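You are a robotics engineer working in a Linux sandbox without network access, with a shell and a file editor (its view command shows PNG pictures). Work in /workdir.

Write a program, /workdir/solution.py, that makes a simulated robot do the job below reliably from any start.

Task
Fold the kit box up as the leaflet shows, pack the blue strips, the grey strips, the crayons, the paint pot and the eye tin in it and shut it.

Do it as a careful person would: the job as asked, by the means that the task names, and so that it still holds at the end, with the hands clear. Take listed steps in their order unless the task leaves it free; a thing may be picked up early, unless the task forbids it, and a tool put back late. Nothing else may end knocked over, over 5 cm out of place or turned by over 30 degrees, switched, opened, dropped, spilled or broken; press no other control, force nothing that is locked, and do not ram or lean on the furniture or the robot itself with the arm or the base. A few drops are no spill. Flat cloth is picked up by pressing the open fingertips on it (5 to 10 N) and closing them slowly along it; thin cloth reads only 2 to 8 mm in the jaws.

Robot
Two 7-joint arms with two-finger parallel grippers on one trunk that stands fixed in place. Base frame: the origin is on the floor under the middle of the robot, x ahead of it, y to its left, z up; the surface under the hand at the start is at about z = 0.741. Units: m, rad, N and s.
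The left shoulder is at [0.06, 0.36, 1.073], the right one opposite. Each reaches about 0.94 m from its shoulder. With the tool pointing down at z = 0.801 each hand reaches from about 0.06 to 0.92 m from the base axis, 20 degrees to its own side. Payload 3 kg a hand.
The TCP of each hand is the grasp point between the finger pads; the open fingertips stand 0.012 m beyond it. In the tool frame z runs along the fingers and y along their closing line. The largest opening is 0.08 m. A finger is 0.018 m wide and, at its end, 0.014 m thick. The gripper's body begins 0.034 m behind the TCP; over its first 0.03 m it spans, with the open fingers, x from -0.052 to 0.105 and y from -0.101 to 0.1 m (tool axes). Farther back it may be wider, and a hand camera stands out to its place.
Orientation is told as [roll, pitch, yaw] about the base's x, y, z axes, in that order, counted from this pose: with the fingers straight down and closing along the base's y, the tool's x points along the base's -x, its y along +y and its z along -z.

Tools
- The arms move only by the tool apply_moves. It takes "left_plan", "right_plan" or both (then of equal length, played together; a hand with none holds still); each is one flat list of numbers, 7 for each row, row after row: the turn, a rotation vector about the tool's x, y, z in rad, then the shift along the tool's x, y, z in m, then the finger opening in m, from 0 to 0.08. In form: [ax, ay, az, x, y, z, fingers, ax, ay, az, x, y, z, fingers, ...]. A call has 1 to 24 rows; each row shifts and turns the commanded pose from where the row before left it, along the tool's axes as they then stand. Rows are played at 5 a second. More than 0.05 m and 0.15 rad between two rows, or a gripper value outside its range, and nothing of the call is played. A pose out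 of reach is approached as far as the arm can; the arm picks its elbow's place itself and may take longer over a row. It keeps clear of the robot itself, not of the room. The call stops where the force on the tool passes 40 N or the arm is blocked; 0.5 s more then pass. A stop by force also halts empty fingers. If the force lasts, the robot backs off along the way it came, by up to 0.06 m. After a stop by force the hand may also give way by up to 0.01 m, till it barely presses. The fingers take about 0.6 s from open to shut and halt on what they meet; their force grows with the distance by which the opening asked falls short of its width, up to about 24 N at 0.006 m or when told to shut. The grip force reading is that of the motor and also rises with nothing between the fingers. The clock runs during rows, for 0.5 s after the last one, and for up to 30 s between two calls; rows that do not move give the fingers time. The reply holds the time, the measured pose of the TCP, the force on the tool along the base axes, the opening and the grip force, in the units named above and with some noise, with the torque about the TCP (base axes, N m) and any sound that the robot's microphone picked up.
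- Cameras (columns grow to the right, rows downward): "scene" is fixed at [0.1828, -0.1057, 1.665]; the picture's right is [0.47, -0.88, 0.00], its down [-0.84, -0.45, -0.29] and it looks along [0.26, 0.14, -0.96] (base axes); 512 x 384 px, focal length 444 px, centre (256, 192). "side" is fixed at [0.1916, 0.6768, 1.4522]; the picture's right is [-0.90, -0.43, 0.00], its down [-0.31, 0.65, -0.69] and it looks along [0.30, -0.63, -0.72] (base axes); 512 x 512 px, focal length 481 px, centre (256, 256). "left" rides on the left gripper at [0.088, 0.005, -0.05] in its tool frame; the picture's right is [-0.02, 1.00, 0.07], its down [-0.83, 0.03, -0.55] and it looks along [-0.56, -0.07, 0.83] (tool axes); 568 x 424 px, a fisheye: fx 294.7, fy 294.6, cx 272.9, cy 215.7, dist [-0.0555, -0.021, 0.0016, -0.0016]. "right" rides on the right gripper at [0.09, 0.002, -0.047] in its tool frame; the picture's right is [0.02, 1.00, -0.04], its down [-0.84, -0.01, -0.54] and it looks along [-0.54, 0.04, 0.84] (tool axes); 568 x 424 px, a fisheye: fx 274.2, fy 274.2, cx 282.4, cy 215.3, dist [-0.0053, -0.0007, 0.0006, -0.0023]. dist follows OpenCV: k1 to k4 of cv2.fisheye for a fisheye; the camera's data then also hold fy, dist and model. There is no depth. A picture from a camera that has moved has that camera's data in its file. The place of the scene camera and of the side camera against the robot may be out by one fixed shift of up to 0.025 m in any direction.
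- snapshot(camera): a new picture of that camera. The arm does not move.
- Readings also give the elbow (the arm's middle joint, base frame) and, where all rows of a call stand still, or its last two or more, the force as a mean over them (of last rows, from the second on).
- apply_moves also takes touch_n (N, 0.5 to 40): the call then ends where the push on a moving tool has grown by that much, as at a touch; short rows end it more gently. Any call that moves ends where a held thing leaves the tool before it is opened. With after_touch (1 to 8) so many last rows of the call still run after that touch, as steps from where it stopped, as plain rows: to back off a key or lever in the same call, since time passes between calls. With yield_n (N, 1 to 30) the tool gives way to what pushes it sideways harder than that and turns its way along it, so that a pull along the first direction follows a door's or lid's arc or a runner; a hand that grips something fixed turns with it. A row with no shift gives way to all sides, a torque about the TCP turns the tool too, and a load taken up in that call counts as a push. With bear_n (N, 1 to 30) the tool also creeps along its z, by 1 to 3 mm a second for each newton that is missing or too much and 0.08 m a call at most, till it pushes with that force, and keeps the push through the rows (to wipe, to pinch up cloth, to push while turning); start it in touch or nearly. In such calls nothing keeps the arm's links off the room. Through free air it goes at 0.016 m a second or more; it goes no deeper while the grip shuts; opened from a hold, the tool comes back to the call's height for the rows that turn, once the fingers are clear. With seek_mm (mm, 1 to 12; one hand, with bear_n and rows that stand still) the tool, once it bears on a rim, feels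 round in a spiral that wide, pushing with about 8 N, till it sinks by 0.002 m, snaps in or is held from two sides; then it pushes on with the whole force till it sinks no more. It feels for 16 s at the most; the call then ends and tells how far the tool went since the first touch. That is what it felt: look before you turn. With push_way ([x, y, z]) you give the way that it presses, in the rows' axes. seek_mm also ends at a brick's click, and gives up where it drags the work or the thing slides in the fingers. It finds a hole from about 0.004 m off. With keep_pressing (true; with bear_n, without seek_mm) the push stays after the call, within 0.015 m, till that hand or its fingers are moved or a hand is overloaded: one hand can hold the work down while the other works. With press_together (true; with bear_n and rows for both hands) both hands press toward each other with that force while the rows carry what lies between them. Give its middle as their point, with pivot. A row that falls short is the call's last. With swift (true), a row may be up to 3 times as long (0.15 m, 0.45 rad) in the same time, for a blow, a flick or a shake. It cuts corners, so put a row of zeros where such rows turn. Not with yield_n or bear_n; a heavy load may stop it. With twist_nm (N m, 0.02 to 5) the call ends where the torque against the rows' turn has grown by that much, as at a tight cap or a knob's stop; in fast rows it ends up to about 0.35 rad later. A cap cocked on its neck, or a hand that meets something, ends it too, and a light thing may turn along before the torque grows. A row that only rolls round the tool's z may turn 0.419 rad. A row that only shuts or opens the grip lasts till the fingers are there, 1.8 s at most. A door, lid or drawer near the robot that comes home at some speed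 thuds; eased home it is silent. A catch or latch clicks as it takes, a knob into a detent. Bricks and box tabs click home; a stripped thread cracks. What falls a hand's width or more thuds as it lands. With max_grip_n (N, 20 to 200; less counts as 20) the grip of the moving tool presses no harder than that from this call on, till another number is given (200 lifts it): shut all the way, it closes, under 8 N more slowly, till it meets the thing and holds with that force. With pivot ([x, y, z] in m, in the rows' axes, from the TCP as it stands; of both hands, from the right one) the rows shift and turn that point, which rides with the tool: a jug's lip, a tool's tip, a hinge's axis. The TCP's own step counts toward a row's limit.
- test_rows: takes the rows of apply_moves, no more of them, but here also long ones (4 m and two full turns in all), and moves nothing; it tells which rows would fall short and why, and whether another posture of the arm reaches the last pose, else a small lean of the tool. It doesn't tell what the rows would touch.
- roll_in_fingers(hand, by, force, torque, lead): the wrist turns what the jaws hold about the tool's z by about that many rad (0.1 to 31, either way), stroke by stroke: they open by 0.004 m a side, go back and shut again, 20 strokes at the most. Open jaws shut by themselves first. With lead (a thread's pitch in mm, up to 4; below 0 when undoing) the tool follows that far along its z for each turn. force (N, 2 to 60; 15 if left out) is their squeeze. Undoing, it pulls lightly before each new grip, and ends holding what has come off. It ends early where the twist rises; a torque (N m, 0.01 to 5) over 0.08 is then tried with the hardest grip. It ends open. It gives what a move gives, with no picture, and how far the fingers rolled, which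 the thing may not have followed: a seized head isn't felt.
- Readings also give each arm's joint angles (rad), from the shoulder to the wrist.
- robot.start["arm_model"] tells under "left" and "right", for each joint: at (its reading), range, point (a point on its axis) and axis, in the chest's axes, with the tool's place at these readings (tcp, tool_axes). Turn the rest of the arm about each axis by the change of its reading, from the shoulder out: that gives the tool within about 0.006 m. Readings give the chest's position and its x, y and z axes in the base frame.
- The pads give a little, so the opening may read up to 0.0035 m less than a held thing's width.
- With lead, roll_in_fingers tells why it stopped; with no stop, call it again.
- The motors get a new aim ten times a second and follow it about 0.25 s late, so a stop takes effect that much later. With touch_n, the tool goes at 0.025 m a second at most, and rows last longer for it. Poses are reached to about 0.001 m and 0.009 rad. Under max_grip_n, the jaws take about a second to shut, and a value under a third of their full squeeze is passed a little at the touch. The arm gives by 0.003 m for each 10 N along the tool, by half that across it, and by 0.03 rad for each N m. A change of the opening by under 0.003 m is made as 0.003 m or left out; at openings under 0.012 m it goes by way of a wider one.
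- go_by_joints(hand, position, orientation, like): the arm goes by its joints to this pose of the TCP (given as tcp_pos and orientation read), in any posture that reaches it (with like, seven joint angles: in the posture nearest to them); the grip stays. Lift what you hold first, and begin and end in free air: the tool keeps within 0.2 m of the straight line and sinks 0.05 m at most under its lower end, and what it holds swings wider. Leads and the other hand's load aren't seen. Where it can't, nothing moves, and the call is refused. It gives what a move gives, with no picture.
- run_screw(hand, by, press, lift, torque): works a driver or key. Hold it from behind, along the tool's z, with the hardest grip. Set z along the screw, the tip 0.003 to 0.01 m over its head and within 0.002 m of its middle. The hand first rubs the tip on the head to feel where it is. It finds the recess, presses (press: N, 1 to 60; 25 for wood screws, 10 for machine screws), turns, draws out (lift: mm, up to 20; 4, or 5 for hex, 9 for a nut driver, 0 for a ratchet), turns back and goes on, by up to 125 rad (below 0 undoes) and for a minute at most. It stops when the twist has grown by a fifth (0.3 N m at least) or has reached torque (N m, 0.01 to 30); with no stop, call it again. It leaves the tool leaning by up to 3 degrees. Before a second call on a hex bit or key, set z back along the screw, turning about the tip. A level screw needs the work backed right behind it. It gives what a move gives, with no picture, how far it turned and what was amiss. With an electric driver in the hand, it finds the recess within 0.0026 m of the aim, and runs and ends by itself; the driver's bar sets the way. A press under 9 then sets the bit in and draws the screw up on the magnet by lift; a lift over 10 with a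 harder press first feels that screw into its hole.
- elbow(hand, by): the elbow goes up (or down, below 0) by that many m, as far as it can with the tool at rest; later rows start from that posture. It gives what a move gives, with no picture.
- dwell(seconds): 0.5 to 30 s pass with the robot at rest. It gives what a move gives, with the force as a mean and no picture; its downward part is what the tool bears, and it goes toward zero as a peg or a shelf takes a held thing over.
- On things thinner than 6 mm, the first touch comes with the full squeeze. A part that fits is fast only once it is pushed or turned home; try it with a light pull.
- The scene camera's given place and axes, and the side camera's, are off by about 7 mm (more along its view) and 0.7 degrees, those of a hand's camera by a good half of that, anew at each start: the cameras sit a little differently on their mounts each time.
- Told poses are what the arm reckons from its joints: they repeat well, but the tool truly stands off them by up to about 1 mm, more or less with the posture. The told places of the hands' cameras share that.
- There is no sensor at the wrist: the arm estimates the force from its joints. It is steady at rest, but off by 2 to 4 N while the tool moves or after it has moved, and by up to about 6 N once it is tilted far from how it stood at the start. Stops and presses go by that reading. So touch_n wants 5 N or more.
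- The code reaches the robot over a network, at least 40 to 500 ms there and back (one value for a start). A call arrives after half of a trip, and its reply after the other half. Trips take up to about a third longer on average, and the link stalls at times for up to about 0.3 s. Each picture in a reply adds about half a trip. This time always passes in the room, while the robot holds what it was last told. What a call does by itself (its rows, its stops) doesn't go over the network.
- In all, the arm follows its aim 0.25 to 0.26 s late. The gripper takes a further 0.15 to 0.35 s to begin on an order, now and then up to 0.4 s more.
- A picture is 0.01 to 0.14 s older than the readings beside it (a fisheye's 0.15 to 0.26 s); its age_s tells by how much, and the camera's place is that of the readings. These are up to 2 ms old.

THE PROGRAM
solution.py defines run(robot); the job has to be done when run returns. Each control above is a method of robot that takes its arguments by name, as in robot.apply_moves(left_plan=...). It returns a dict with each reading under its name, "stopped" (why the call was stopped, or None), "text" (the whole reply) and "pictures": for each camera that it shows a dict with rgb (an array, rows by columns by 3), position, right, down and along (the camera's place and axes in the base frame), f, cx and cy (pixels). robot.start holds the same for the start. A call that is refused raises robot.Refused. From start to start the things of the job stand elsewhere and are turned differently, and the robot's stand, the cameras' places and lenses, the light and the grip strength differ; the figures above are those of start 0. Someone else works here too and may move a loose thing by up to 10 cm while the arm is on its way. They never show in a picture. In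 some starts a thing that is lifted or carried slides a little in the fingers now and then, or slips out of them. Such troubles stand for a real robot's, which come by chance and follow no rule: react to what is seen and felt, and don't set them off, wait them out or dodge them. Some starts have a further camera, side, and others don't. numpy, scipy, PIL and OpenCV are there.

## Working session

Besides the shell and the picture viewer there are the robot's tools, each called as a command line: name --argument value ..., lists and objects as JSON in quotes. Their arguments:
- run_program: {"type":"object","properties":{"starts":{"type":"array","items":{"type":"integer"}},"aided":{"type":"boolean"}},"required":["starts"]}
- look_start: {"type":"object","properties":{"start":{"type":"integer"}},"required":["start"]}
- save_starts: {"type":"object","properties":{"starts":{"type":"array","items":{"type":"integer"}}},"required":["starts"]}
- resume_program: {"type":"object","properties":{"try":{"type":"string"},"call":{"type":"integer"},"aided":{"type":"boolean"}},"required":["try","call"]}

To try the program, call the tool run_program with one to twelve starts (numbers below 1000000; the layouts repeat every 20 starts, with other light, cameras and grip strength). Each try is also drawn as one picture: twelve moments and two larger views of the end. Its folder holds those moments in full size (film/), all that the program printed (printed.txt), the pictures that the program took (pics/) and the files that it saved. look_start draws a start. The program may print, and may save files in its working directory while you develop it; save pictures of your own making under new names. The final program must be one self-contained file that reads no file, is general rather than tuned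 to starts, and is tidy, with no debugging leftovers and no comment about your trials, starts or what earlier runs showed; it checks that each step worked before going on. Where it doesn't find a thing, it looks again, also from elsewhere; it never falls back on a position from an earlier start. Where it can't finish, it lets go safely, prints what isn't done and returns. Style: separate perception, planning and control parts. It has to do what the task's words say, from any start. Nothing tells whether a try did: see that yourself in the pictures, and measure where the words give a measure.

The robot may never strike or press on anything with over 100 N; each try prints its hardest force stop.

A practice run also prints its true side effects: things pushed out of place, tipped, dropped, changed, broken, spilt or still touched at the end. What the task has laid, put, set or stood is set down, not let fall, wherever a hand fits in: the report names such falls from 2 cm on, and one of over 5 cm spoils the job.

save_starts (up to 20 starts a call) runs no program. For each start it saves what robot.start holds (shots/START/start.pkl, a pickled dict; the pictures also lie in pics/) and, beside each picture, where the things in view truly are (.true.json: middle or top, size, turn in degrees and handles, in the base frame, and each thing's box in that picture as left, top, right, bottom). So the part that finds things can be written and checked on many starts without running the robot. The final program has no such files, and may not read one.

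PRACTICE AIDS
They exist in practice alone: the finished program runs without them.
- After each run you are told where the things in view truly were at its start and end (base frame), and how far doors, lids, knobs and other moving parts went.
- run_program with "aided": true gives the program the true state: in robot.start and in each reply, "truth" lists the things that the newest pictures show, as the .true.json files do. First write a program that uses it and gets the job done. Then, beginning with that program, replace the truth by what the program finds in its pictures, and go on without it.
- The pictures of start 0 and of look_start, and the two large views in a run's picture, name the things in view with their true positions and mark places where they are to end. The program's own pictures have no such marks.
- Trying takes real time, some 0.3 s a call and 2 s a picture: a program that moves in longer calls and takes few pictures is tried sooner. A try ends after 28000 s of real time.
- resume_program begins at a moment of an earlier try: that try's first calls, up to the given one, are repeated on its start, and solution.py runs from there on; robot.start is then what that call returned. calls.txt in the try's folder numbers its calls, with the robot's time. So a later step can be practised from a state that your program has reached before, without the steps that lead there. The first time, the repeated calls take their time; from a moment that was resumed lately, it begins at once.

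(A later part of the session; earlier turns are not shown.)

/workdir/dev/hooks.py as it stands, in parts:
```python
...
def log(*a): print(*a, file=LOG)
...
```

run_program --starts '[21,22,66,30,31,34,38,29,28,52]' --aided true

```text
start 21: the program ran to its end; ended at 648 s after 315 calls; force stops 0; side effects: none; picture: runs/071_start21/film.png
truly, at the start (base frame, m): kit box middle [0.487, 0.204, 0.744], turned 28.0 degrees; blue strips middle [0.619, -0.088, 0.76], turned 101.0 degrees; kit box inside top [0.487, 0.205, 0.745], turned 28.0 degrees; grey strips middle [0.532, -0.076, 0.76], turned -82.0 degrees; crayons middle [0.417, -0.106, 0.759], turned 118.0 degrees; paint pot middle [0.477, -0.077, 0.766], turned 59.0 degrees; eye tin middle [0.485, -0.158, 0.761], turned -66.0 degrees; box leaflet middle [0.774, 0.266, 0.875], turned -78.0 degrees; kit box right back ear middle [0.533, 0.341, 0.744], turned to 0.0 degrees (shut 90.0, open 0.0); kit box right side middle [0.58, 0.254, 0.744], turned to 0.0 degrees (shut 90.0, open 0.0); kit box right lid wing middle [0.477, 0.423, 0.744], turned to 0.0 degrees (shut 90.0, open 0.0); kit box back wall middle [0.44, 0.292, 0.744], turned to -0.0 degrees (shut 90.0, open 0.0); kit box right front ear middle [0.628, 0.163, 0.744], turned to -0.0 degrees (shut 90.0, open 0.0); kit box lid middle [0.395, 0.376, 0.744], turned to 0.0 degrees (shut 90.0, open 0.0); kit box front wall middle [0.535, 0.116, 0.744], turned to -0.0 degrees (shut 90.0, open 0.0); kit box wall top middle [0.548, 0.092, 0.744], turned to -0.0 degrees (shut 90.0, open 0.0)
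truly, at the end (base frame, m): kit box middle [0.439, 0.182, 0.744], turned -4.0 degrees; blue strips middle [0.623, -0.09, 0.76], turned 100.0 degrees; kit box inside top [0.439, 0.183, 0.745], turned -4.0 degrees; grey strips middle [0.537, -0.078, 0.76], turned -83.0 degrees; crayons middle [0.421, -0.105, 0.759], turned 118.0 degrees; paint pot middle [0.481, -0.077, 0.766], turned 58.0 degrees; eye tin middle [0.489, -0.159, 0.761], turned -67.0 degrees; kit box left front ear middle [0.38, 0.112, 0.769], turned to 87.8 degrees (shut 90.0, open 0.0); kit box lid flap middle [0.46, 0.467, 0.744], turned to 0.6 degrees (shut 90.0, open 0.0); kit box right front ear middle [0.487, 0.103, 0.768], turned to 86.3 degrees (shut 90.0, open 0.0); kit box lid middle [0.453, 0.377, 0.744], turned to 0.0 degrees (shut 90.0, open 0.0); kit box left side middle [0.356, 0.188, 0.767], turned to 86.9 degrees (shut 90.0, open 0.0); kit box front wall middle [0.432, 0.082, 0.744], turned to 0.3 degrees (shut 90.0, open 0.0); kit box right side middle [0.521, 0.176, 0.767], turned to 87.6 degrees (shut 90.0, open 0.0); kit box right lid wing middle [0.548, 0.373, 0.744], turned to 0.1 degrees (shut 90.0, open 0.0); kit box wall top middle [0.43, 0.055, 0.744], turned to -0.0 degrees (shut 90.0, open 0.0)
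truly, parts that move: kit box right back ear turns from 90 (shut) to 0 (open) degrees: 0 at the start, -27.7 to 162.9 on the way, 87 at the end; kit box right side turns from 90 (shut) to 0 (open) degrees: 0 at the start, 0 to 146 on the way, 87.6 at the end; kit box right lid wing turns from 90 (shut) to 0 (open) degrees: 0 at the start, 0 to 0.1 on the way, 0.1 at the end; kit box back wall turns from 90 (shut) to 0 (open) degrees: -0 at the start, -0.4 to -0 on the way, -0 at the end; kit box right front ear turns from 90 (shut) to 0 (open) degrees: -0 at the start, -13.1 to 162.1 on the way, 86.3 at the end; kit box lid turns from 90 (shut) to 0 (open) degrees: 0 at the start, 0 to 0.3 on the way, 0 at the end; kit box front wall turns from 90 (shut) to 0 (open) degrees: -0 at the start, -0 to 0.6 on the way, 0.3 at the end; kit box wall top turns from 90 (shut) to 0 (open) degrees: -0 at the start, -0 to 0.1 on the way, -0 at the end
FAILED lock the front wall could not lock the front wall

start 22: the program ran to its end; ended at 1410 s after 655 calls; force stops 1, the hardest at 60 N; side effects: none; picture: runs/071_start22/film.png
truly, at the start (base frame, m): kit box middle [0.527, 0.152, 0.751], turned -10.0 degrees; blue strips middle [0.553, -0.154, 0.767], turned 101.0 degrees; kit box inside top [0.527, 0.154, 0.753], turned -10.0 degrees; grey strips middle [0.485, -0.168, 0.767], turned 86.0 degrees; crayons middle [0.363, -0.182, 0.766], turned -89.0 degrees; paint pot middle [0.432, -0.142, 0.775], turned 117.0 degrees; eye tin middle [0.421, -0.23, 0.769], turned -18.0 degrees; kit box back wall middle [0.544, 0.251, 0.751], turned to -0.0 degrees (shut 90.0, open 0.0); kit box right back ear middle [0.647, 0.233, 0.751], turned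 to 0.0 degrees (shut 90.0, open 0.0); kit box right side middle [0.631, 0.135, 0.751], turned to 0.0 degrees (shut 90.0, open 0.0); kit box lid middle [0.56, 0.345, 0.751], turned to 0.0 degrees (shut 90.0, open 0.0); box leaflet middle [0.766, 0.12, 0.882], turned -99.0 degrees; kit box left back ear middle [0.44, 0.268, 0.751], turned to 0.0 degrees (shut 90.0, open 0.0); kit box right lid wing middle [0.654, 0.332, 0.751], turned to 0.0 degrees (shut 90.0, open 0.0); kit box left side middle [0.423, 0.17, 0.751], turned to 0.0 degrees (shut 90.0, open 0.0); kit box left lid wing middle [0.467, 0.364, 0.751], turned to 0.0 degrees (shut 90.0, open 0.0)
truly, at the end (base frame, m): kit box middle [0.439, 0.156, 0.751], turned 0.0 degrees; blue strips middle [0.388, 0.158, 0.762], turned 90.0 degrees; kit box inside top [0.439, 0.158, 0.753], turned 0.0 degrees; grey strips middle [0.439, 0.158, 0.762], turned 90.0 degrees; crayons middle [0.418, 0.137, 0.781], turned 0.0 degrees; paint pot middle [0.486, 0.175, 0.77], turned -174.0 degrees; eye tin middle [0.413, 0.185, 0.783], turned -37.0 degrees; kit box wall top middle [0.439, 0.082, 0.798], turned to 86.5 degrees (shut 90.0, open 0.0); kit box front wall middle [0.439, 0.079, 0.775], turned to 89.4 degrees (shut 90.0, open 0.0); kit box lid flap middle [0.439, 0.091, 0.781], turned to 87.6 degrees (shut 90.0, open 0.0); kit box inner wall middle [0.439, 0.086, 0.775], turned to 92.6 degrees (shut 90.0, open 0.0); kit box back wall middle [0.439, 0.234, 0.775], turned to 87.2 degrees (shut 90.0, open 0.0); kit box right front ear middle [0.492, 0.082, 0.775], turned to 89.6 degrees (shut 90.0, open 0.0); kit box left front ear middle [0.387, 0.083, 0.775], turned to 89.6 degrees (shut 90.0, open 0.0); kit box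 right back ear middle [0.495, 0.229, 0.775], turned to 89.4 degrees (shut 90.0, open 0.0); kit box left back ear middle [0.384, 0.23, 0.775], turned to 89.4 degrees (shut 90.0, open 0.0)
truly, parts that move: kit box back wall turns from 90 (shut) to 0 (open) degrees: -0 at the start, -0.9 to 90.6 on the way, 87.2 at the end; kit box right back ear turns from 90 (shut) to 0 (open) degrees: 0 at the start, -24.7 to 162.7 on the way, 89.4 at the end; kit box right side turns from 90 (shut) to 0 (open) degrees: 0 at the start, 0 to 144.9 on the way, 89.2 at the end; kit box lid turns from 90 (shut) to 0 (open) degrees: 0 at the start, -2.1 to 91.8 on the way, 91.8 at the end; kit box left back ear turns from 90 (shut) to 0 (open) degrees: 0 at the start, -11.7 to 163.3 on the way, 89.4 at the end; kit box right lid wing turns from 90 (shut) to 0 (open) degrees: 0 at the start, 0 to 160.9 on the way, 92.5 at the end; kit box left side turns from 90 (shut) to 0 (open) degrees: 0 at the start, 0 to 145.1 on the way, 89.2 at the end; kit box left lid wing turns from 90 (shut) to 0 (open) degrees: 0 at the start, 0 to 159.6 on the way, 91.5 at the end

start 66: the program ran to its end; ended at 1171 s after 561 calls; force stops 0; side effects: none; picture: runs/071_start66/film.png
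truly, at the start (base frame, m): kit box middle [0.492, 0.129, 0.733], turned -15.0 degrees; blue strips middle [0.542, -0.157, 0.748], turned 90.0 degrees; kit box inside top [0.493, 0.131, 0.734], turned -15.0 degrees; grey strips middle [0.491, -0.186, 0.748], turned -83.0 degrees; crayons middle [0.352, -0.188, 0.748], turned 92.0 degrees; paint pot middle [0.404, -0.16, 0.755], turned 153.0 degrees; eye tin middle [0.432, -0.223, 0.75], turned 38.0 degrees; box leaflet middle [0.766, 0.141, 0.864], turned -96.0 degrees; kit box right side middle [0.594, 0.102, 0.733], turned to 0.0 degrees (shut 90.0, open 0.0); kit box right back ear middle [0.62, 0.199, 0.733], turned to 0.0 degrees (shut 90.0, open 0.0); packing board middle [0.445, -0.19, 0.735], turned -91.0 degrees; kit box back wall middle [0.518, 0.226, 0.733], turned to -0.0 degrees (shut 90.0, open 0.0); kit box right front ear middle [0.568, 0.003, 0.733], turned to -0.0 degrees (shut 90.0, open 0.0); kit box right lid wing middle [0.635, 0.296, 0.733], turned to 0.0 degrees (shut 90.0, open 0.0); kit box front wall middle [0.467, 0.032, 0.733], turned to -0.0 degrees (shut 90.0, open 0.0); kit box lid middle [0.543, 0.318, 0.733], turned to 0.0 degrees (shut 90.0, open 0.0)
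truly, at the end (base frame, m): kit box middle [0.439, 0.155, 0.733], turned 0.0 degrees; blue strips middle [0.388, 0.155, 0.744], turned 90.0 degrees; kit box inside top [0.439, 0.156, 0.734], turned 0.0 degrees; grey strips middle [0.437, 0.157, 0.744], turned -91.0 degrees; crayons middle [0.412, 0.135, 0.761], turned -180.0 degrees; paint pot middle [0.485, 0.174, 0.75], turned -136.0 degrees; eye tin middle [0.412, 0.184, 0.764], turned 18.0 degrees; kit box wall top middle [0.439, 0.081, 0.78], turned to 90.6 degrees (shut 90.0, open 0.0); kit box front wall middle [0.439, 0.078, 0.757], turned to 89.4 degrees (shut 90.0, open 0.0); kit box lid flap middle [0.439, 0.089, 0.764], turned to 87.9 degrees (shut 90.0, open 0.0); kit box inner wall middle [0.439, 0.085, 0.757], turned to 88.5 degrees (shut 90.0, open 0.0); kit box back wall middle [0.439, 0.232, 0.757], turned to 87.2 degrees (shut 90.0, open 0.0); kit box right front ear middle [0.491, 0.081, 0.757], turned to 89.6 degrees (shut 90.0, open 0.0); kit box left front ear middle [0.386, 0.081, 0.757], turned to 89.6 degrees (shut 90.0, open 0.0); kit box right back ear middle [0.494, 0.228, 0.757], turned to 89.4 degrees (shut 90.0, open 0.0); kit box left back ear middle [0.384, 0.228, 0.757], turned to 89.4 degrees (shut 90.0, open 0.0)
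truly, parts that move: kit box right side turns from 90 (shut) to 0 (open) degrees: 0 at the start, 0 to 145.5 on the way, 89.2 at the end; kit box right back ear turns from 90 (shut) to 0 (open) degrees: 0 at the start, -26.4 to 163.1 on the way, 89.4 at the end; kit box back wall turns from 90 (shut) to 0 (open) degrees: -0 at the start, -1.1 to 90.6 on the way, 87.2 at the end; kit box right front ear turns from 90 (shut) to 0 (open) degrees: -0 at the start, -12.3 to 162.7 on the way, 89.6 at the end; kit box right lid wing turns from 90 (shut) to 0 (open) degrees: 0 at the start, 0 to 161.4 on the way, 92.7 at the end; kit box front wall turns from 90 (shut) to 0 (open) degrees: -0 at the start, -0 to 90.6 on the way, 89.4 at the end; kit box lid turns from 90 (shut) to 0 (open) degrees: 0 at the start, -2.5 to 91.4 on the way, 91.4 at the end; kit box lid flap turns from 90 (shut) to 0 (open) degrees: 0 at the start, 0 to 121.7 on the way, 87.9 at the end

start 30: the program ran to its end; ended at 962 s after 389 calls; force stops 1, the hardest at 65 N; side effects: none; picture: runs/071_start30/film.png
truly, at the start (base frame, m): kit box middle [0.49, 0.268, 0.733], turned 7.0 degrees; blue strips middle [0.528, -0.089, 0.749], turned -101.0 degrees; kit box inside top [0.49, 0.27, 0.734], turned 7.0 degrees; grey strips middle [0.582, -0.079, 0.749], turned -98.0 degrees; crayons middle [0.402, -0.04, 0.749], turned 81.0 degrees; paint pot middle [0.467, -0.005, 0.758], turned 5.0 degrees; eye tin middle [0.466, -0.082, 0.75], turned 67.0 degrees; box leaflet middle [0.741, 0.297, 0.864], turned -92.0 degrees; packing board middle [0.491, -0.07, 0.735], turned -102.0 degrees; kit box right side middle [0.594, 0.282, 0.733], turned to 0.0 degrees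 (shut 90.0, open 0.0); kit box right back ear middle [0.582, 0.381, 0.733], turned to 0.0 degrees (shut 90.0, open 0.0); kit box right front ear middle [0.607, 0.18, 0.733], turned to -0.0 degrees (shut 90.0, open 0.0); kit box back wall middle [0.477, 0.368, 0.733], turned to -0.0 degrees (shut 90.0, open 0.0); kit box front wall middle [0.503, 0.169, 0.733], turned to -0.0 degrees (shut 90.0, open 0.0); kit box wall top middle [0.506, 0.142, 0.733], turned to -0.0 degrees (shut 90.0, open 0.0); kit box right lid wing middle [0.559, 0.477, 0.733], turned to 0.0 degrees (shut 90.0, open 0.0)
truly, at the end (base frame, m): kit box middle [0.4, 0.179, 0.733], turned 2.0 degrees; blue strips middle [0.528, -0.089, 0.749], turned -101.0 degrees; kit box inside top [0.4, 0.181, 0.734], turned 2.0 degrees; grey strips middle [0.582, -0.079, 0.749], turned -98.0 degrees; crayons middle [0.402, -0.04, 0.749], turned 81.0 degrees; paint pot middle [0.467, -0.005, 0.758], turned 5.0 degrees; eye tin middle [0.466, -0.082, 0.75], turned 67.0 degrees; kit box wall top middle [0.402, 0.105, 0.78], turned to 87.9 degrees (shut 90.0, open 0.0); kit box inner wall middle [0.402, 0.109, 0.757], turned to 91.2 degrees (shut 90.0, open 0.0); kit box front wall middle [0.403, 0.102, 0.757], turned to 89.4 degrees (shut 90.0, open 0.0); kit box lid flap middle [0.389, 0.464, 0.733], turned to 0.5 degrees (shut 90.0, open 0.0); kit box right front ear middle [0.455, 0.108, 0.757], turned to 89.6 degrees (shut 90.0, open 0.0); kit box left front ear middle [0.35, 0.104, 0.757], turned to 89.6 degrees (shut 90.0, open 0.0); kit box lid middle [0.392, 0.374, 0.733], turned to -0.0 degrees (shut 90.0, open 0.0); kit box right side middle [0.481, 0.182, 0.757], turned to 89.2 degrees (shut 90.0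, open 0.0); kit box left side middle [0.318, 0.176, 0.757], turned to 89.2 degrees (shut 90.0, open 0.0)
truly, parts that move: kit box right side turns from 90 (shut) to 0 (open) degrees: 0 at the start, 0 to 145.4 on the way, 89.2 at the end; kit box right back ear turns from 90 (shut) to 0 (open) degrees: 0 at the start, -26.2 to 162.6 on the way, 87.6 at the end; kit box right front ear turns from 90 (shut) to 0 (open) degrees: -0 at the start, -12.3 to 162.8 on the way, 89.6 at the end; kit box back wall turns from 90 (shut) to 0 (open) degrees: -0 at the start, -0.5 to 1.2 on the way, 0 at the end; kit box front wall turns from 90 (shut) to 0 (open) degrees: -0 at the start, -0 to 90.6 on the way, 89.4 at the end; kit box wall top turns from 90 (shut) to 0 (open) degrees: -0 at the start, -0.1 to 97.1 on the way, 87.9 at the end; kit box right lid wing turns from 90 (shut) to 0 (open) degrees: 0 at the start, 0 to 0.1 on the way, 0.1 at the end; kit box left side turns from 90 (shut) to 0 (open) degrees: 0 at the start, 0 to 145.1 on the way, 89.2 at the end
FAILED crease the lid's flaps could not crease the lid's flaps

start 31: the program ran to its end; ended at 1183 s after 571 calls; force stops 0; side effects: none; picture: runs/071_start31/film.png
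truly, at the start (base frame, m): kit box middle [0.522, 0.119, 0.748], turned -11.0 degrees; blue strips middle [0.477, -0.178, 0.763], turned 111.0 degrees; kit box inside top [0.523, 0.12, 0.749], turned -11.0 degrees; grey strips middle [0.546, -0.16, 0.763], turned 87.0 degrees; crayons middle [0.347, -0.171, 0.763], turned 78.0 degrees; paint pot middle [0.415, -0.11, 0.773], turned 67.0 degrees; eye tin middle [0.415, -0.187, 0.766], turned 105.0 degrees; box leaflet middle [0.775, 0.121, 0.879], turned -102.0 degrees; packing board middle [0.444, -0.17, 0.751], turned -95.0 degrees; kit box right side middle [0.626, 0.099, 0.748], turned to 0.0 degrees (shut 90.0, open 0.0); kit box right back ear middle [0.644, 0.197, 0.748], turned to 0.0 degrees (shut 90.0, open 0.0); kit box back wall middle [0.541, 0.217, 0.748], turned to -0.0 degrees (shut 90.0, open 0.0); kit box right front ear middle [0.607, -0.001, 0.748], turned to -0.0 degrees (shut 90.0, open 0.0); kit box right lid wing middle [0.652, 0.296, 0.748], turned to 0.0 degrees (shut 90.0, open 0.0); kit box front wall middle [0.504, 0.02, 0.748], turned to -0.0 degrees (shut 90.0, open 0.0); kit box lid middle [0.558, 0.311, 0.748], turned to 0.0 degrees (shut 90.0, open 0.0)
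truly, at the end (base frame, m): kit box middle [0.453, 0.156, 0.748], turned 0.0 degrees; blue strips middle [0.401, 0.156, 0.758], turned 90.0 degrees; kit box inside top [0.453, 0.158, 0.749], turned 0.0 degrees; grey strips middle [0.454, 0.158, 0.758], turned 91.0 degrees; crayons middle [0.43, 0.135, 0.775], turned -179.0 degrees; paint pot middle [0.5, 0.177, 0.768], turned 137.0 degrees; eye tin middle [0.427, 0.186, 0.778], turned 85.0 degrees; kit box wall top middle [0.454, 0.083, 0.795], turned to 89.4 degrees (shut 90.0, open 0.0); kit box front wall middle [0.454, 0.08, 0.772], turned to 89.4 degrees (shut 90.0, open 0.0); kit box lid flap middle [0.454, 0.091, 0.78], turned to 88.3 degrees (shut 90.0, open 0.0); kit box inner wall middle [0.454, 0.087, 0.772], turned to 89.7 degrees (shut 90.0, open 0.0); kit box back wall middle [0.453, 0.234, 0.772], turned to 87.2 degrees (shut 90.0, open 0.0); kit box right front ear middle [0.506, 0.083, 0.772], turned to 89.6 degrees (shut 90.0, open 0.0); kit box left front ear middle [0.401, 0.083, 0.772], turned to 89.6 degrees (shut 90.0, open 0.0); kit box right back ear middle [0.508, 0.23, 0.772], turned to 89.4 degrees (shut 90.0, open 0.0); kit box left back ear middle [0.397, 0.23, 0.772], turned to 89.4 degrees (shut 90.0, open 0.0)
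truly, parts that move: kit box right side turns from 90 (shut) to 0 (open) degrees: 0 at the start, 0 to 145.2 on the way, 89.3 at the end; kit box right back ear turns from 90 (shut) to 0 (open) degrees: 0 at the start, -25.7 to 162.6 on the way, 89.4 at the end; kit box back wall turns from 90 (shut) to 0 (open) degrees: -0 at the start, -0.8 to 90.6 on the way, 87.2 at the end; kit box right front ear turns from 90 (shut) to 0 (open) degrees: -0 at the start, -11.8 to 164.3 on the way, 89.6 at the end; kit box right lid wing turns from 90 (shut) to 0 (open) degrees: 0 at the start, 0 to 160.2 on the way, 92.1 at the end; kit box front wall turns from 90 (shut) to 0 (open) degrees: -0 at the start, -0 to 90.6 on the way, 89.4 at the end; kit box lid turns from 90 (shut) to 0 (open) degrees: 0 at the start, -2.3 to 91 on the way, 91 at the end; kit box lid flap turns from 90 (shut) to 0 (open) degrees: 0 at the start, 0 to 121.5 on the way, 88.3 at the end

start 34: the program ran to its end; ended at 1176 s after 590 calls; force stops 0; side effects: crayons was let fall 3 cm into its place; picture: runs/071_start34/film.png
truly, at the start (base frame, m): kit box middle [0.513, 0.161, 0.747], turned -6.0 degrees; blue strips middle [0.559, -0.136, 0.763], turned 94.0 degrees; kit box inside top [0.513, 0.162, 0.748], turned -6.0 degrees; grey strips middle [0.502, -0.151, 0.763], turned 97.0 degrees; crayons middle [0.37, -0.206, 0.762], turned -72.0 degrees; paint pot middle [0.413, -0.164, 0.772], turned -22.0 degrees; eye tin middle [0.454, -0.202, 0.765], turned -120.0 degrees; kit box back wall middle [0.524, 0.26, 0.747], turned to -0.0 degrees (shut 90.0, open 0.0); kit box left side middle [0.409, 0.172, 0.747], turned to 0.0 degrees (shut 90.0, open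 0.0); kit box left back ear middle [0.419, 0.271, 0.747], turned to 0.0 degrees (shut 90.0, open 0.0); kit box right side middle [0.618, 0.15, 0.747], turned to 0.0 degrees (shut 90.0, open 0.0); kit box right back ear middle [0.628, 0.249, 0.747], turned to 0.0 degrees (shut 90.0, open 0.0); kit box front wall middle [0.503, 0.061, 0.747], turned to -0.0 degrees (shut 90.0, open 0.0); kit box lid middle [0.534, 0.355, 0.747], turned to 0.0 degrees (shut 90.0, open 0.0); kit box wall top middle [0.5, 0.034, 0.747], turned to -0.0 degrees (shut 90.0, open 0.0); kit box left front ear middle [0.398, 0.07, 0.747], turned to -0.0 degrees (shut 90.0, open 0.0)
truly, at the end (base frame, m): kit box middle [0.471, 0.166, 0.747], turned 0.0 degrees; blue strips middle [0.421, 0.166, 0.758], turned 90.0 degrees; kit box inside top [0.471, 0.168, 0.748], turned 0.0 degrees; grey strips middle [0.476, 0.167, 0.758], turned 90.0 degrees; crayons middle [0.4, -0.116, 0.777], turned -84.0 degrees; paint pot middle [0.413, -0.164, 0.772], turned -21.0 degrees; eye tin middle [0.454, -0.202, 0.765], turned -120.0 degrees; kit box lid flap middle [0.472, 0.373, 0.897], turned to 65.0 degrees (shut 90.0, open 0.0); packing board middle [0.466, -0.18, 0.75], turned -75.0 degrees; kit box lid middle [0.472, 0.328, 0.83], turned to 0.3 degrees (shut 90.0, open 0.0); kit box left lid wing middle [0.395, 0.318, 0.845], turned to 92.0 degrees (shut 90.0, open 0.0); kit box right lid wing middle [0.548, 0.317, 0.844], turned to 92.9 degrees (shut 90.0, open 0.0); kit box right front ear middle [0.524, 0.092, 0.771], turned to 89.6 degrees (shut 90.0, open 0.0); kit box wall top middle [0.471, 0.092, 0.794], turned to 89.5 degrees (shut 90.0, open 0.0); kit box front wall middle [0.471, 0.089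, 0.771], turned to 89.4 degrees (shut 90.0, open 0.0); kit box inner wall middle [0.471, 0.096, 0.771], turned to 89.6 degrees (shut 90.0, open 0.0)
truly, parts that move: kit box back wall turns from 90 (shut) to 0 (open) degrees: -0 at the start, -0.2 to 90.5 on the way, 43.9 at the end; kit box left side turns from 90 (shut) to 0 (open) degrees: 0 at the start, 0 to 145.7 on the way, 89.3 at the end; kit box left back ear turns from 90 (shut) to 0 (open) degrees: 0 at the start, -12.7 to 165 on the way, 88 at the end; kit box right side turns from 90 (shut) to 0 (open) degrees: 0 at the start, 0 to 145.1 on the way, 89.3 at the end; kit box right back ear turns from 90 (shut) to 0 (open) degrees: 0 at the start, -25.1 to 162.2 on the way, 86.7 at the end; kit box front wall turns from 90 (shut) to 0 (open) degrees: -0 at the start, -0 to 90.5 on the way, 89.4 at the end; kit box lid turns from 90 (shut) to 0 (open) degrees: 0 at the start, -1 to 11.6 on the way, 0.3 at the end; kit box wall top turns from 90 (shut) to 0 (open) degrees: -0 at the start, -0 to 97.6 on the way, 89.5 at the end
FAILED pack the crayons could not pack the crayons

start 38: the program ran to its end; ended at 1160 s after 564 calls; force stops 0; side effects: none; picture: runs/071_start38/film.png
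truly, at the start (base frame, m): kit box middle [0.461, 0.216, 0.749], turned 13.0 degrees; blue strips middle [0.5, -0.119, 0.765], turned 101.0 degrees; kit box inside top [0.46, 0.218, 0.751], turned 13.0 degrees; grey strips middle [0.549, -0.069, 0.765], turned 111.0 degrees; crayons middle [0.372, -0.12, 0.765], turned 88.0 degrees; paint pot middle [0.43, -0.09, 0.772], turned -47.0 degrees; eye tin middle [0.454, -0.166, 0.766], turned -179.0 degrees; kit box right side middle [0.563, 0.24, 0.749], turned to 0.0 degrees (shut 90.0, open 0.0); kit box front wall middle [0.483, 0.119, 0.749], turned to -0.0 degrees (shut 90.0, open 0.0); kit box back wall middle [0.438, 0.314, 0.749], turned to -0.0 degrees (shut 90.0, open 0.0); kit box right front ear middle [0.586, 0.14, 0.749], turned to -0.0 degrees (shut 90.0, open 0.0); kit box right back ear middle [0.541, 0.337, 0.749], turned to 0.0 degrees (shut 90.0, open 0.0); kit box wall top middle [0.489, 0.092, 0.749], turned to -0.0 degrees (shut 90.0, open 0.0); kit box left side middle [0.358, 0.193, 0.749], turned to 0.0 degrees (shut 90.0, open 0.0); kit box inner wall middle [0.495, 0.067, 0.749], turned to 0.0 degrees (shut 90.0, open 0.0); kit box left front ear middle [0.381, 0.093, 0.749], turned to -0.0 degrees (shut 90.0, open 0.0)
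truly, at the end (base frame, m): kit box middle [0.453, 0.216, 0.749], turned 2.0 degrees; blue strips middle [0.403, 0.217, 0.76], turned 92.0 degrees; kit box inside top [0.453, 0.218, 0.751], turned 2.0 degrees; grey strips middle [0.459, 0.219, 0.76], turned 92.0 degrees; crayons middle [0.428, 0.194, 0.779], turned -178.0 degrees; paint pot middle [0.498, 0.236, 0.767], turned 21.0 degrees; eye tin middle [0.43, 0.246, 0.78], turned 162.0 degrees; kit box wall top middle [0.455, 0.143, 0.796], turned to 88.0 degrees (shut 90.0, open 0.0); kit box front wall middle [0.455, 0.14, 0.773], turned to 89.4 degrees (shut 90.0, open 0.0); kit box lid flap middle [0.455, 0.151, 0.781], turned to 88.1 degrees (shut 90.0, open 0.0); kit box inner wall middle [0.455, 0.147, 0.773], turned to 91.1 degrees (shut 90.0, open 0.0); kit box back wall middle [0.45, 0.294, 0.773], turned to 87.2 degrees (shut 90.0, open 0.0); kit box right front ear middle [0.508, 0.145, 0.773], turned to 89.6 degrees (shut 90.0, open 0.0); kit box left front ear middle [0.403, 0.141, 0.773], turned to 89.6 degrees (shut 90.0, open 0.0); kit box right back ear middle [0.506, 0.292, 0.773], turned to 89.4 degrees (shut 90.0, open 0.0); kit box left back ear middle [0.395, 0.288, 0.773], turned to 89.4 degrees (shut 90.0, open 0.0)
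truly, parts that move: kit box right side turns from 90 (shut) to 0 (open) degrees: 0 at the start, 0 to 145.4 on the way, 89.2 at the end; kit box front wall turns from 90 (shut) to 0 (open) degrees: -0 at the start, -0 to 90.6 on the way, 89.4 at the end; kit box back wall turns from 90 (shut) to 0 (open) degrees: -0 at the start, -1.1 to 90.6 on the way, 87.2 at the end; kit box right front ear turns from 90 (shut) to 0 (open) degrees: -0 at the start, -12.1 to 163.7 on the way, 89.6 at the end; kit box right back ear turns from 90 (shut) to 0 (open) degrees: 0 at the start, -26.2 to 163.4 on the way, 89.4 at the end; kit box wall top turns from 90 (shut) to 0 (open) degrees: -0 at the start, -0 to 97.6 on the way, 88 at the end; kit box left side turns from 90 (shut) to 0 (open) degrees: 0 at the start, 0 to 144.8 on the way, 89.2 at the end; kit box inner wall turns from 90 (shut) to 0 (open) degrees: 0 at the start, 0 to 105.2 on the way, 91.1 at the end

start 29: the program ran to its end; ended at 1177 s after 554 calls; force stops 0; side effects: none; picture: runs/071_start29/film.png
truly, at the start (base frame, m): kit box middle [0.469, 0.206, 0.736], turned 2.0 degrees; blue strips middle [0.585, -0.093, 0.753], turned -117.0 degrees; kit box inside top [0.469, 0.208, 0.738], turned 2.0 degrees; grey strips middle [0.522, -0.122, 0.753], turned 80.0 degrees; crayons middle [0.401, -0.08, 0.752], turned 76.0 degrees; paint pot middle [0.485, -0.036, 0.761], turned 158.0 degrees; eye tin middle [0.454, -0.134, 0.755], turned -14.0 degrees; kit box right side middle [0.574, 0.21, 0.736], turned to 0.0 degrees (shut 90.0, open 0.0); kit box front wall middle [0.473, 0.106, 0.736], turned to -0.0 degrees (shut 90.0, open 0.0); kit box wall top middle [0.474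, 0.079, 0.736], turned to -0.0 degrees (shut 90.0, open 0.0); kit box right front ear middle [0.578, 0.108, 0.736], turned to -0.0 degrees (shut 90.0, open 0.0); kit box back wall middle [0.465, 0.306, 0.736], turned to -0.0 degrees (shut 90.0, open 0.0); kit box left side middle [0.364, 0.202, 0.736], turned to 0.0 degrees (shut 90.0, open 0.0); kit box inner wall middle [0.475, 0.052, 0.736], turned to 0.0 degrees (shut 90.0, open 0.0); kit box right back ear middle [0.57, 0.309, 0.736], turned to 0.0 degrees (shut 90.0, open 0.0); box leaflet middle [0.75, 0.218, 0.868], turned -87.0 degrees
truly, at the end (base frame, m): kit box middle [0.449, 0.226, 0.736], turned -6.0 degrees; blue strips middle [0.399, 0.233, 0.747], turned -96.0 degrees; kit box inside top [0.449, 0.227, 0.738], turned -6.0 degrees; grey strips middle [0.449, 0.228, 0.747], turned 84.0 degrees; crayons middle [0.421, 0.208, 0.766], turned 174.0 degrees; paint pot middle [0.498, 0.24, 0.755], turned -139.0 degrees; eye tin middle [0.425, 0.258, 0.768], turned -40.0 degrees; kit box wall top middle [0.441, 0.153, 0.784], turned to 88.1 degrees (shut 90.0, open 0.0); kit box front wall middle [0.441, 0.149, 0.76], turned to 89.4 degrees (shut 90.0, open 0.0); kit box lid flap middle [0.442, 0.161, 0.767], turned to 87.6 degrees (shut 90.0, open 0.0); kit box inner wall middle [0.442, 0.156, 0.761], turned to 91.0 degrees (shut 90.0, open 0.0); kit box back wall middle [0.458, 0.303, 0.76], turned to 87.2 degrees (shut 90.0, open 0.0); kit box right front ear middle [0.494, 0.147, 0.76], turned to 89.6 degrees (shut 90.0, open 0.0); kit box left front ear middle [0.389, 0.158, 0.76], turned to 89.6 degrees (shut 90.0, open 0.0); kit box right back ear middle [0.512, 0.293, 0.76], turned to 89.4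 degrees (shut 90.0, open 0.0); kit box left back ear middle [0.402, 0.305, 0.76], turned to 89.4 degrees (shut 90.0, open 0.0)
truly, parts that move: kit box right side turns from 90 (shut) to 0 (open) degrees: 0 at the start, 0 to 145.7 on the way, 89.2 at the end; kit box front wall turns from 90 (shut) to 0 (open) degrees: -0 at the start, -0 to 90.6 on the way, 89.4 at the end; kit box wall top turns from 90 (shut) to 0 (open) degrees: -0 at the start, -0 to 97.7 on the way, 88.1 at the end; kit box right front ear turns from 90 (shut) to 0 (open) degrees: -0 at the start, -12.7 to 161.8 on the way, 89.6 at the end; kit box back wall turns from 90 (shut) to 0 (open) degrees: -0 at the start, -0.5 to 90.6 on the way, 87.2 at the end; kit box left side turns from 90 (shut) to 0 (open) degrees: 0 at the start, 0 to 144.2 on the way, 89.2 at the end; kit box inner wall turns from 90 (shut) to 0 (open) degrees: 0 at the start, 0 to 106.7 on the way, 91 at the end; kit box right back ear turns from 90 (shut) to 0 (open) degrees: 0 at the start, -26.9 to 163.1 on the way, 89.4 at the end

start 28: the program ran to its end; ended at 1188 s after 574 calls; force stops 0; side effects: none; picture: runs/071_start28/film.png
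truly, at the start (base frame, m): kit box middle [0.477, 0.191, 0.742], turned 21.0 degrees; blue strips middle [0.613, -0.076, 0.757], turned 99.0 degrees; kit box inside top [0.476, 0.193, 0.744], turned 21.0 degrees; grey strips middle [0.556, -0.108, 0.757], turned 95.0 degrees; crayons middle [0.431, -0.088, 0.757], turned 98.0 degrees; paint pot middle [0.478, -0.015, 0.766], turned -65.0 degrees; eye tin middle [0.502, -0.148, 0.76], turned 137.0 degrees; kit box right back ear middle [0.538, 0.322, 0.742], turned to 0.0 degrees (shut 90.0, open 0.0); kit box right side middle [0.575, 0.229, 0.742], turned to 0.0 degrees (shut 90.0, open 0.0); box leaflet middle [0.79, 0.209, 0.873], turned -98.0 degrees; kit box right lid wing middle [0.493, 0.41, 0.742], turned to 0.0 degrees (shut 90.0, open 0.0); kit box back wall middle [0.44, 0.284, 0.742], turned to -0.0 degrees (shut 90.0, open 0.0); kit box lid middle [0.405, 0.373, 0.742], turned to 0.0 degrees (shut 90.0, open 0.0); kit box right front ear middle [0.612, 0.134, 0.742], turned to -0.0 degrees (shut 90.0, open 0.0); packing board middle [0.519, -0.085, 0.745], turned -82.0 degrees; kit box front wall middle [0.514, 0.098, 0.742], turned to -0.0 degrees (shut 90.0, open 0.0)
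truly, at the end (base frame, m): kit box middle [0.456, 0.216, 0.742], turned 5.0 degrees; blue strips middle [0.406, 0.214, 0.752], turned 95.0 degrees; kit box inside top [0.456, 0.218, 0.744], turned 5.0 degrees; grey strips middle [0.464, 0.217, 0.752], turned 95.0 degrees; crayons middle [0.439, 0.195, 0.769], turned -174.0 degrees; paint pot middle [0.499, 0.239, 0.761], turned 9.0 degrees; eye tin middle [0.433, 0.243, 0.772], turned 122.0 degrees; kit box wall top middle [0.463, 0.143, 0.789], turned to 88.1 degrees (shut 90.0, open 0.0); kit box front wall middle [0.463, 0.139, 0.766], turned to 89.4 degrees (shut 90.0, open 0.0); kit box lid flap middle [0.462, 0.151, 0.773], turned to 87.7 degrees (shut 90.0, open 0.0); kit box inner wall middle [0.463, 0.147, 0.766], turned to 91.1 degrees (shut 90.0, open 0.0); kit box back wall middle [0.449, 0.293, 0.766], turned to 87.2 degrees (shut 90.0, open 0.0); kit box right front ear middle [0.515, 0.148, 0.766], turned to 89.6 degrees (shut 90.0, open 0.0); kit box left front ear middle [0.411, 0.138, 0.766], turned to 89.6 degrees (shut 90.0, open 0.0); kit box left back ear middle [0.394, 0.284, 0.766], turned to 89.4 degrees (shut 90.0, open 0.0); kit box right back ear middle [0.505, 0.294, 0.766], turned to 89.4 degrees (shut 90.0, open 0.0)
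truly, parts that move: kit box right back ear turns from 90 (shut) to 0 (open) degrees: 0 at the start, -24.9 to 163.9 on the way, 89.4 at the end; kit box right side turns from 90 (shut) to 0 (open) degrees: 0 at the start, 0 to 145 on the way, 89.2 at the end; kit box right lid wing turns from 90 (shut) to 0 (open) degrees: 0 at the start, 0 to 159.6 on the way, 91.2 at the end; kit box back wall turns from 90 (shut) to 0 (open) degrees: -0 at the start, -0.7 to 90.6 on the way, 87.2 at the end; kit box lid turns from 90 (shut) to 0 (open) degrees: 0 at the start, -1.7 to 91.7 on the way, 91.7 at the end; kit box right front ear turns from 90 (shut) to 0 (open) degrees: -0 at the start, -11.4 to 162.4 on the way, 89.6 at the end; kit box front wall turns from 90 (shut) to 0 (open) degrees: -0 at the start, -0 to 90.6 on the way, 89.4 at the end; kit box left side turns from 90 (shut) to 0 (open) degrees: 0 at the start, 0 to 145.3 on the way, 89.2 at the end

start 52: the program ran to its end; ended at 1172 s after 567 calls; force stops 0; side effects: none; picture: runs/071_start52/film.png
truly, at the start (base frame, m): kit box middle [0.501, 0.116, 0.74], turned -11.0 degrees; blue strips middle [0.527, -0.198, 0.755], turned 84.0 degrees; kit box inside top [0.501, 0.118, 0.741], turned -11.0 degrees; grey strips middle [0.594, -0.193, 0.755], turned -107.0 degrees; crayons middle [0.415, -0.164, 0.755], turned 79.0 degrees; paint pot middle [0.476, -0.14, 0.762], turned 115.0 degrees; eye tin middle [0.471, -0.215, 0.757], turned -175.0 degrees; kit box back wall middle [0.52, 0.214, 0.74], turned to -0.0 degrees (shut 90.0, open 0.0); kit box right back ear middle [0.623, 0.193, 0.74], turned to 0.0 degrees (shut 90.0, open 0.0); kit box right side middle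 [0.604, 0.096, 0.74], turned to 0.0 degrees (shut 90.0, open 0.0); kit box left back ear middle [0.417, 0.234, 0.74], turned to 0.0 degrees (shut 90.0, open 0.0); kit box left side middle [0.398, 0.137, 0.74], turned to 0.0 degrees (shut 90.0, open 0.0); kit box lid middle [0.539, 0.308, 0.74], turned to 0.0 degrees (shut 90.0, open 0.0); kit box front wall middle [0.481, 0.018, 0.74], turned to -0.0 degrees (shut 90.0, open 0.0); kit box right lid wing middle [0.633, 0.292, 0.74], turned to 0.0 degrees (shut 90.0, open 0.0); box leaflet middle [0.789, 0.122, 0.871], turned -100.0 degrees
truly, at the end (base frame, m): kit box middle [0.465, 0.141, 0.74], turned 0.0 degrees; blue strips middle [0.415, 0.142, 0.75], turned 90.0 degrees; kit box inside top [0.465, 0.142, 0.741], turned 0.0 degrees; grey strips middle [0.471, 0.143, 0.75], turned -91.0 degrees; crayons middle [0.44, 0.12, 0.768], turned -180.0 degrees; paint pot middle [0.509, 0.161, 0.757], turned -171.0 degrees; eye tin middle [0.441, 0.17, 0.77], turned 165.0 degrees; kit box wall top middle [0.465, 0.067, 0.787], turned to 88.8 degrees (shut 90.0, open 0.0); kit box front wall middle [0.465, 0.064, 0.763], turned to 89.4 degrees (shut 90.0, open 0.0); kit box lid flap middle [0.465, 0.075, 0.77], turned to 87.6 degrees (shut 90.0, open 0.0); kit box inner wall middle [0.465, 0.071, 0.764], turned to 90.4 degrees (shut 90.0, open 0.0); kit box back wall middle [0.464, 0.218, 0.763], turned to 87.2 degrees (shut 90.0, open 0.0); kit box right front ear middle [0.517, 0.067, 0.764], turned to 89.6 degrees (shut 90.0, open 0.0); kit box left front ear middle [0.412, 0.067, 0.764], turned to 89.6 degrees (shut 90.0, open 0.0); kit box right back ear middle [0.52, 0.214, 0.763], turned to 89.4 degrees (shut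 90.0, open 0.0); kit box left back ear middle [0.409, 0.214, 0.763], turned to 89.4 degrees (shut 90.0, open 0.0)
truly, parts that move: kit box back wall turns from 90 (shut) to 0 (open) degrees: -0 at the start, -0.5 to 90.6 on the way, 87.2 at the end; kit box right back ear turns from 90 (shut) to 0 (open) degrees: 0 at the start, -24.4 to 163.2 on the way, 89.4 at the end; kit box right side turns from 90 (shut) to 0 (open) degrees: 0 at the start, 0 to 144.8 on the way, 89.3 at the end; kit box left back ear turns from 90 (shut) to 0 (open) degrees: 0 at the start, -12 to 162.4 on the way, 89.4 at the end; kit box left side turns from 90 (shut) to 0 (open) degrees: 0 at the start, 0 to 145.3 on the way, 89.2 at the end; kit box lid turns from 90 (shut) to 0 (open) degrees: 0 at the start, -1.4 to 91.9 on the way, 91.9 at the end; kit box front wall turns from 90 (shut) to 0 (open) degrees: -0 at the start, -0 to 90.6 on the way, 89.4 at the end; kit box right lid wing turns from 90 (shut) to 0 (open) degrees: 0 at the start, 0 to 160.6 on the way, 91.9 at the end
```

```bash
cd /workdir && cat > sy <<'E'
#!/bin/bash
# sy RUNPREFIX : troubles per start
for d in runs/$1*; do o=$(grep -E "SAY|FAILED|REFUSED|STOP the f|Error" $d/log.txt | sed -E 's/\| STOP.*at/STOP/' | cut -c1-130 | uniq -c | sed 's/^ *//'); [ -n "$o" ] && echo "--- ${d#runs/}" && echo "$o"; done
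E
chmod +x sy; ./sy 071; echo; awk '/^== 4/{f=1} f' runs/071_start21/log.txt | grep -vE "FIT|swing|take_places|land|hold" | head -14 | cut -c1-150; grep GOAL runs/071_start21/log.txt runs/071_start30/log.txt
```

```text
--- 071_start21
5   SAY lock the front wall: a hand did not get to where it was sent
1 FAILED could not lock the front wall
--- 071_start22
1 #224 push<fold_front | r[45.6,-64.6,47.0] F[-1,0,4] g32.9 | H[-3,-1,1] | ffe=92 IW=17 WT=89 | box[0, 0, -1] y-0 STOP 60 N
1   SAY lock the front wall: stopped in row 2 (left hand): the force on the tool passed its limit at 60 N (the readings are from aft
1   SAY lock the front wall: the tabs have not clicked home
1   SAY crease the lid's flaps: the box has moved
--- 071_start28
1   SAY crease the lid's flaps: the box has moved
--- 071_start30
1 #225 push<fold_front | r[42.4,-65.3,36.7] F[-1,2,1] g26.8 | H[2,0,1] | ffe=91 FW=90 WT=87 STOP 65 N
1   SAY lock the front wall: stopped in row 2 (left hand): the force on the tool passed its limit at 65 N (the readings are from aft
5   SAY crease the lid's flaps: a hand did not get to where it was sent
1 FAILED could not crease the lid's flaps
--- 071_start31
1   SAY crease the lid's flaps: the box has moved
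--- 071_start34
1   SAY crease the lid's flaps: the box has moved
1   SAY pack the crayons: the crayons has slipped out of the jaws
4   SAY pack the crayons: the crayons cannot be found
1 FAILED could not pack the crayons
--- 071_start38
1   SAY pack the paint pot: the paint pot has moved
--- 071_start52
1   SAY crease the lid's flaps: the box has moved
--- 071_start66
1   SAY crease the lid's flaps: the box has moved

== 4 lock the front wall call 194 t=452.6
#207 press<bear_down | l[-11.3,110.7,2.8] F[-4,4,28] g79.8
#210 find_rim<raise_front | r[-1.1,-197.1,39.9] F[2,-1,2] g61.9 | H[-4,4,27]
#211 lower<find_rim | r[-0.4,-197.2,8.0] F[-1,-1,4] g61.9 | H[-3,4,28]
#212 find_rim<raise_front | r[-0.0,-196.5,7.0] F[-1,-5,15] g61.7 | H[-3,4,28]
#213 find_rim<raise_front | r[-0.0,-196.5,6.9] F[-1,-4,15] g61.7 | H[-3,4,27]
#214 find_rim<raise_front | r[-0.0,-196.5,6.9] F[-1,-4,15] g61.7 | H[-3,4,27]
  SAY lock the front wall: a hand did not get to where it was sent
#215 ease_off<back_off | r[0.1,-196.9,7.3] F[0,-2,1] g79.7 | H[-4,4,28] | grey[115,-251,18,-78,0]
#216 ease_off<back_off | r[-2.3,-197.6,96.9] F[1,-1,0] g79.7 | H[-3,4,28]
#217 ease_off<back_off | l[-11.4,111.0,84.6] F[0,0,-3] g79.8
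#230 press<bear_down | l[-11.4,109.6,2.4] F[-3,6,26] g79.6
#233 find_rim<raise_front | r[-1.5,-196.5,40.0] F[1,-1,3] g61.7 | H[-3,6,27]
#234 lower<find_rim | r[-0.5,-196.6,8.4] F[1,-2,3] g61.7 | H[-3,6,27]
runs/071_start21/log.txt:  GOAL [435.  180.  742.5] -6 edge 296 -0.1
runs/071_start30/log.txt:  GOAL [420.  240.  731.4] -2 edge 276 -0.1
runs/071_start30/log.txt:  GOAL [400.  175.  731.4] 2 edge 276 -0.1
```

```bash
cd /workdir && f() { sed -E 's/FIT(#[0-9]+) \[[^]]*\] y[-0-9.]+/\1 FIT/; s/ +/ /g' | cut -c1-150; }; grep -B9 -A5 "slipped out" runs/071_start34/log.txt | f; echo; grep -B7 -m1 "flaps: a hand" runs/071_start30/log.txt | f; for s in 31 66; do echo; awk '/^== 5/{f=1} f; /SAY crease/{exit}' runs/071_start$s/log.txt | grep -E "box\[|FIT" | tail -7 | f; done
```

```text
#435 pick<pack | r[-102.6,-375.6,57.1] F[-1,2,3] g69.7
 THING#437 crayons 0.80 [-103.3 -371.9 24.6] y-72 tilt1 err[-0.7 -0.1 -0.6] -0 L-0.8
#438 pick<pack | r[-102.0,-376.0,55.6] F[-2,1,1] g59.4
#439 lower<pick | r[-101.7,-375.6,12.6] F[0,1,1] g59.4
#440 pick<pack | r[-101.5,-375.6,12.6] F[0,1,1] g45.1
 THING#442 crayons 0.74 [-103.3 -371.6 24.6] y-72 tilt1 err[-0.7 0.2 -0.6] -0 L-0.8
#443 carry_to<carry | r[-102.5,-376.8,67.9] F[0,0,0] g45.1 | crayons[-104,-373,72,-72,0]
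#444 carry_to<carry | r[-63.6,-254.8,67.6] F[0,1,2] g17.8 | crayons[-72,-282,31,-84,36] | STOP the held thing left the tool
#445 carry_to<carry | r[-0.0,-44.4,67.7] F[-1,0,1] g0.0
 SAY pack the crayons: the crayons has slipped out of the jaws
#446 ease_off<back_off | r[-0.0,-44.5,156.8] F[-2,0,1] g0.0
#447 swing<locate | r[-86.9,-312.0,165.2] F[2,-1,1] g0.0
#450 swing<locate | r[3.2,-311.8,164.7] F[1,-1,2] g0.0
 THING#452 crayons 0.31 
 THING#452 crayons 0.33 0.33 0.33 0.34 

 #298 FIT n160 0.91 err[-0.6 0.6 0.1] -0.0 
 #298 FIT n156 0.89 err[-0.7 0.6 0.1] -0.1 
 #298 FIT n160 0.91 err[-0.6 0.6 0.1] -0.0 
 #298 FIT n156 0.89 err[-0.7 0.6 0.1] -0.1 
#299 find_rim<lift_flap | r[-135.3,183.6,51.3] F[-1,0,1] g0.0 | H[-2,-2,29]
#300 find_rim<lift_flap | r[-135.2,183.5,51.2] F[-1,0,1] g0.0 | H[-2,-2,29]
#301 find_rim<lift_flap | r[-135.2,183.5,51.2] F[-1,0,1] g0.0 | H[-2,-2,29]
 SAY crease the lid's flaps: a hand did not get to where it was sent

#305 step_back<fold_flap | l[58.8,341.6,124.4] F[-1,-2,1] g79.9 | H[-6,-7,29] | box[6, 3, -1] y1
#306 ease_off<release | r[-10.0,150.0,12.2] F[-1,-2,-1] g60.2 | box[5, 0, -1] y1
#313 press<bear_down | r[-8.6,152.0,5.7] F[-5,-9,29] g59.9 | box[7, 2, -1] y1
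 #315 FIT n76 0.58 err[ 0.6 0.2 -0.6] 0.1 
 #315 FIT n74 0.57 err[ 0.3 0.3 -0.6] 0.0 
 #315 FIT n77 0.60 err[ 0.9 0.3 -0.6] 0.1 
 #315 FIT n74 0.57 err[ 0.3 0.3 -0.6] 0.0 

 #279 FIT n114 0.92 err[ 0.9 1.2 -0.2] 0.6 
 #279 FIT n114 0.92 err[ 0.8 1.1 -0.2] 0.5 
 #279 FIT n115 0.93 err[ 0.9 1.2 -0.2] 0.6 
 #305 FIT n145 0.86 err[ 0.1 0.3 -0.2] -0.2 
 #305 FIT n164 0.87 err[ 0.3 0.4 -0.2] -0.1 
 #305 FIT n142 0.86 err[ 0.1 0.3 -0.2] -0.2 
 #305 FIT n143 0.85 err[ 0.1 0.4 -0.2] -0.2 
```

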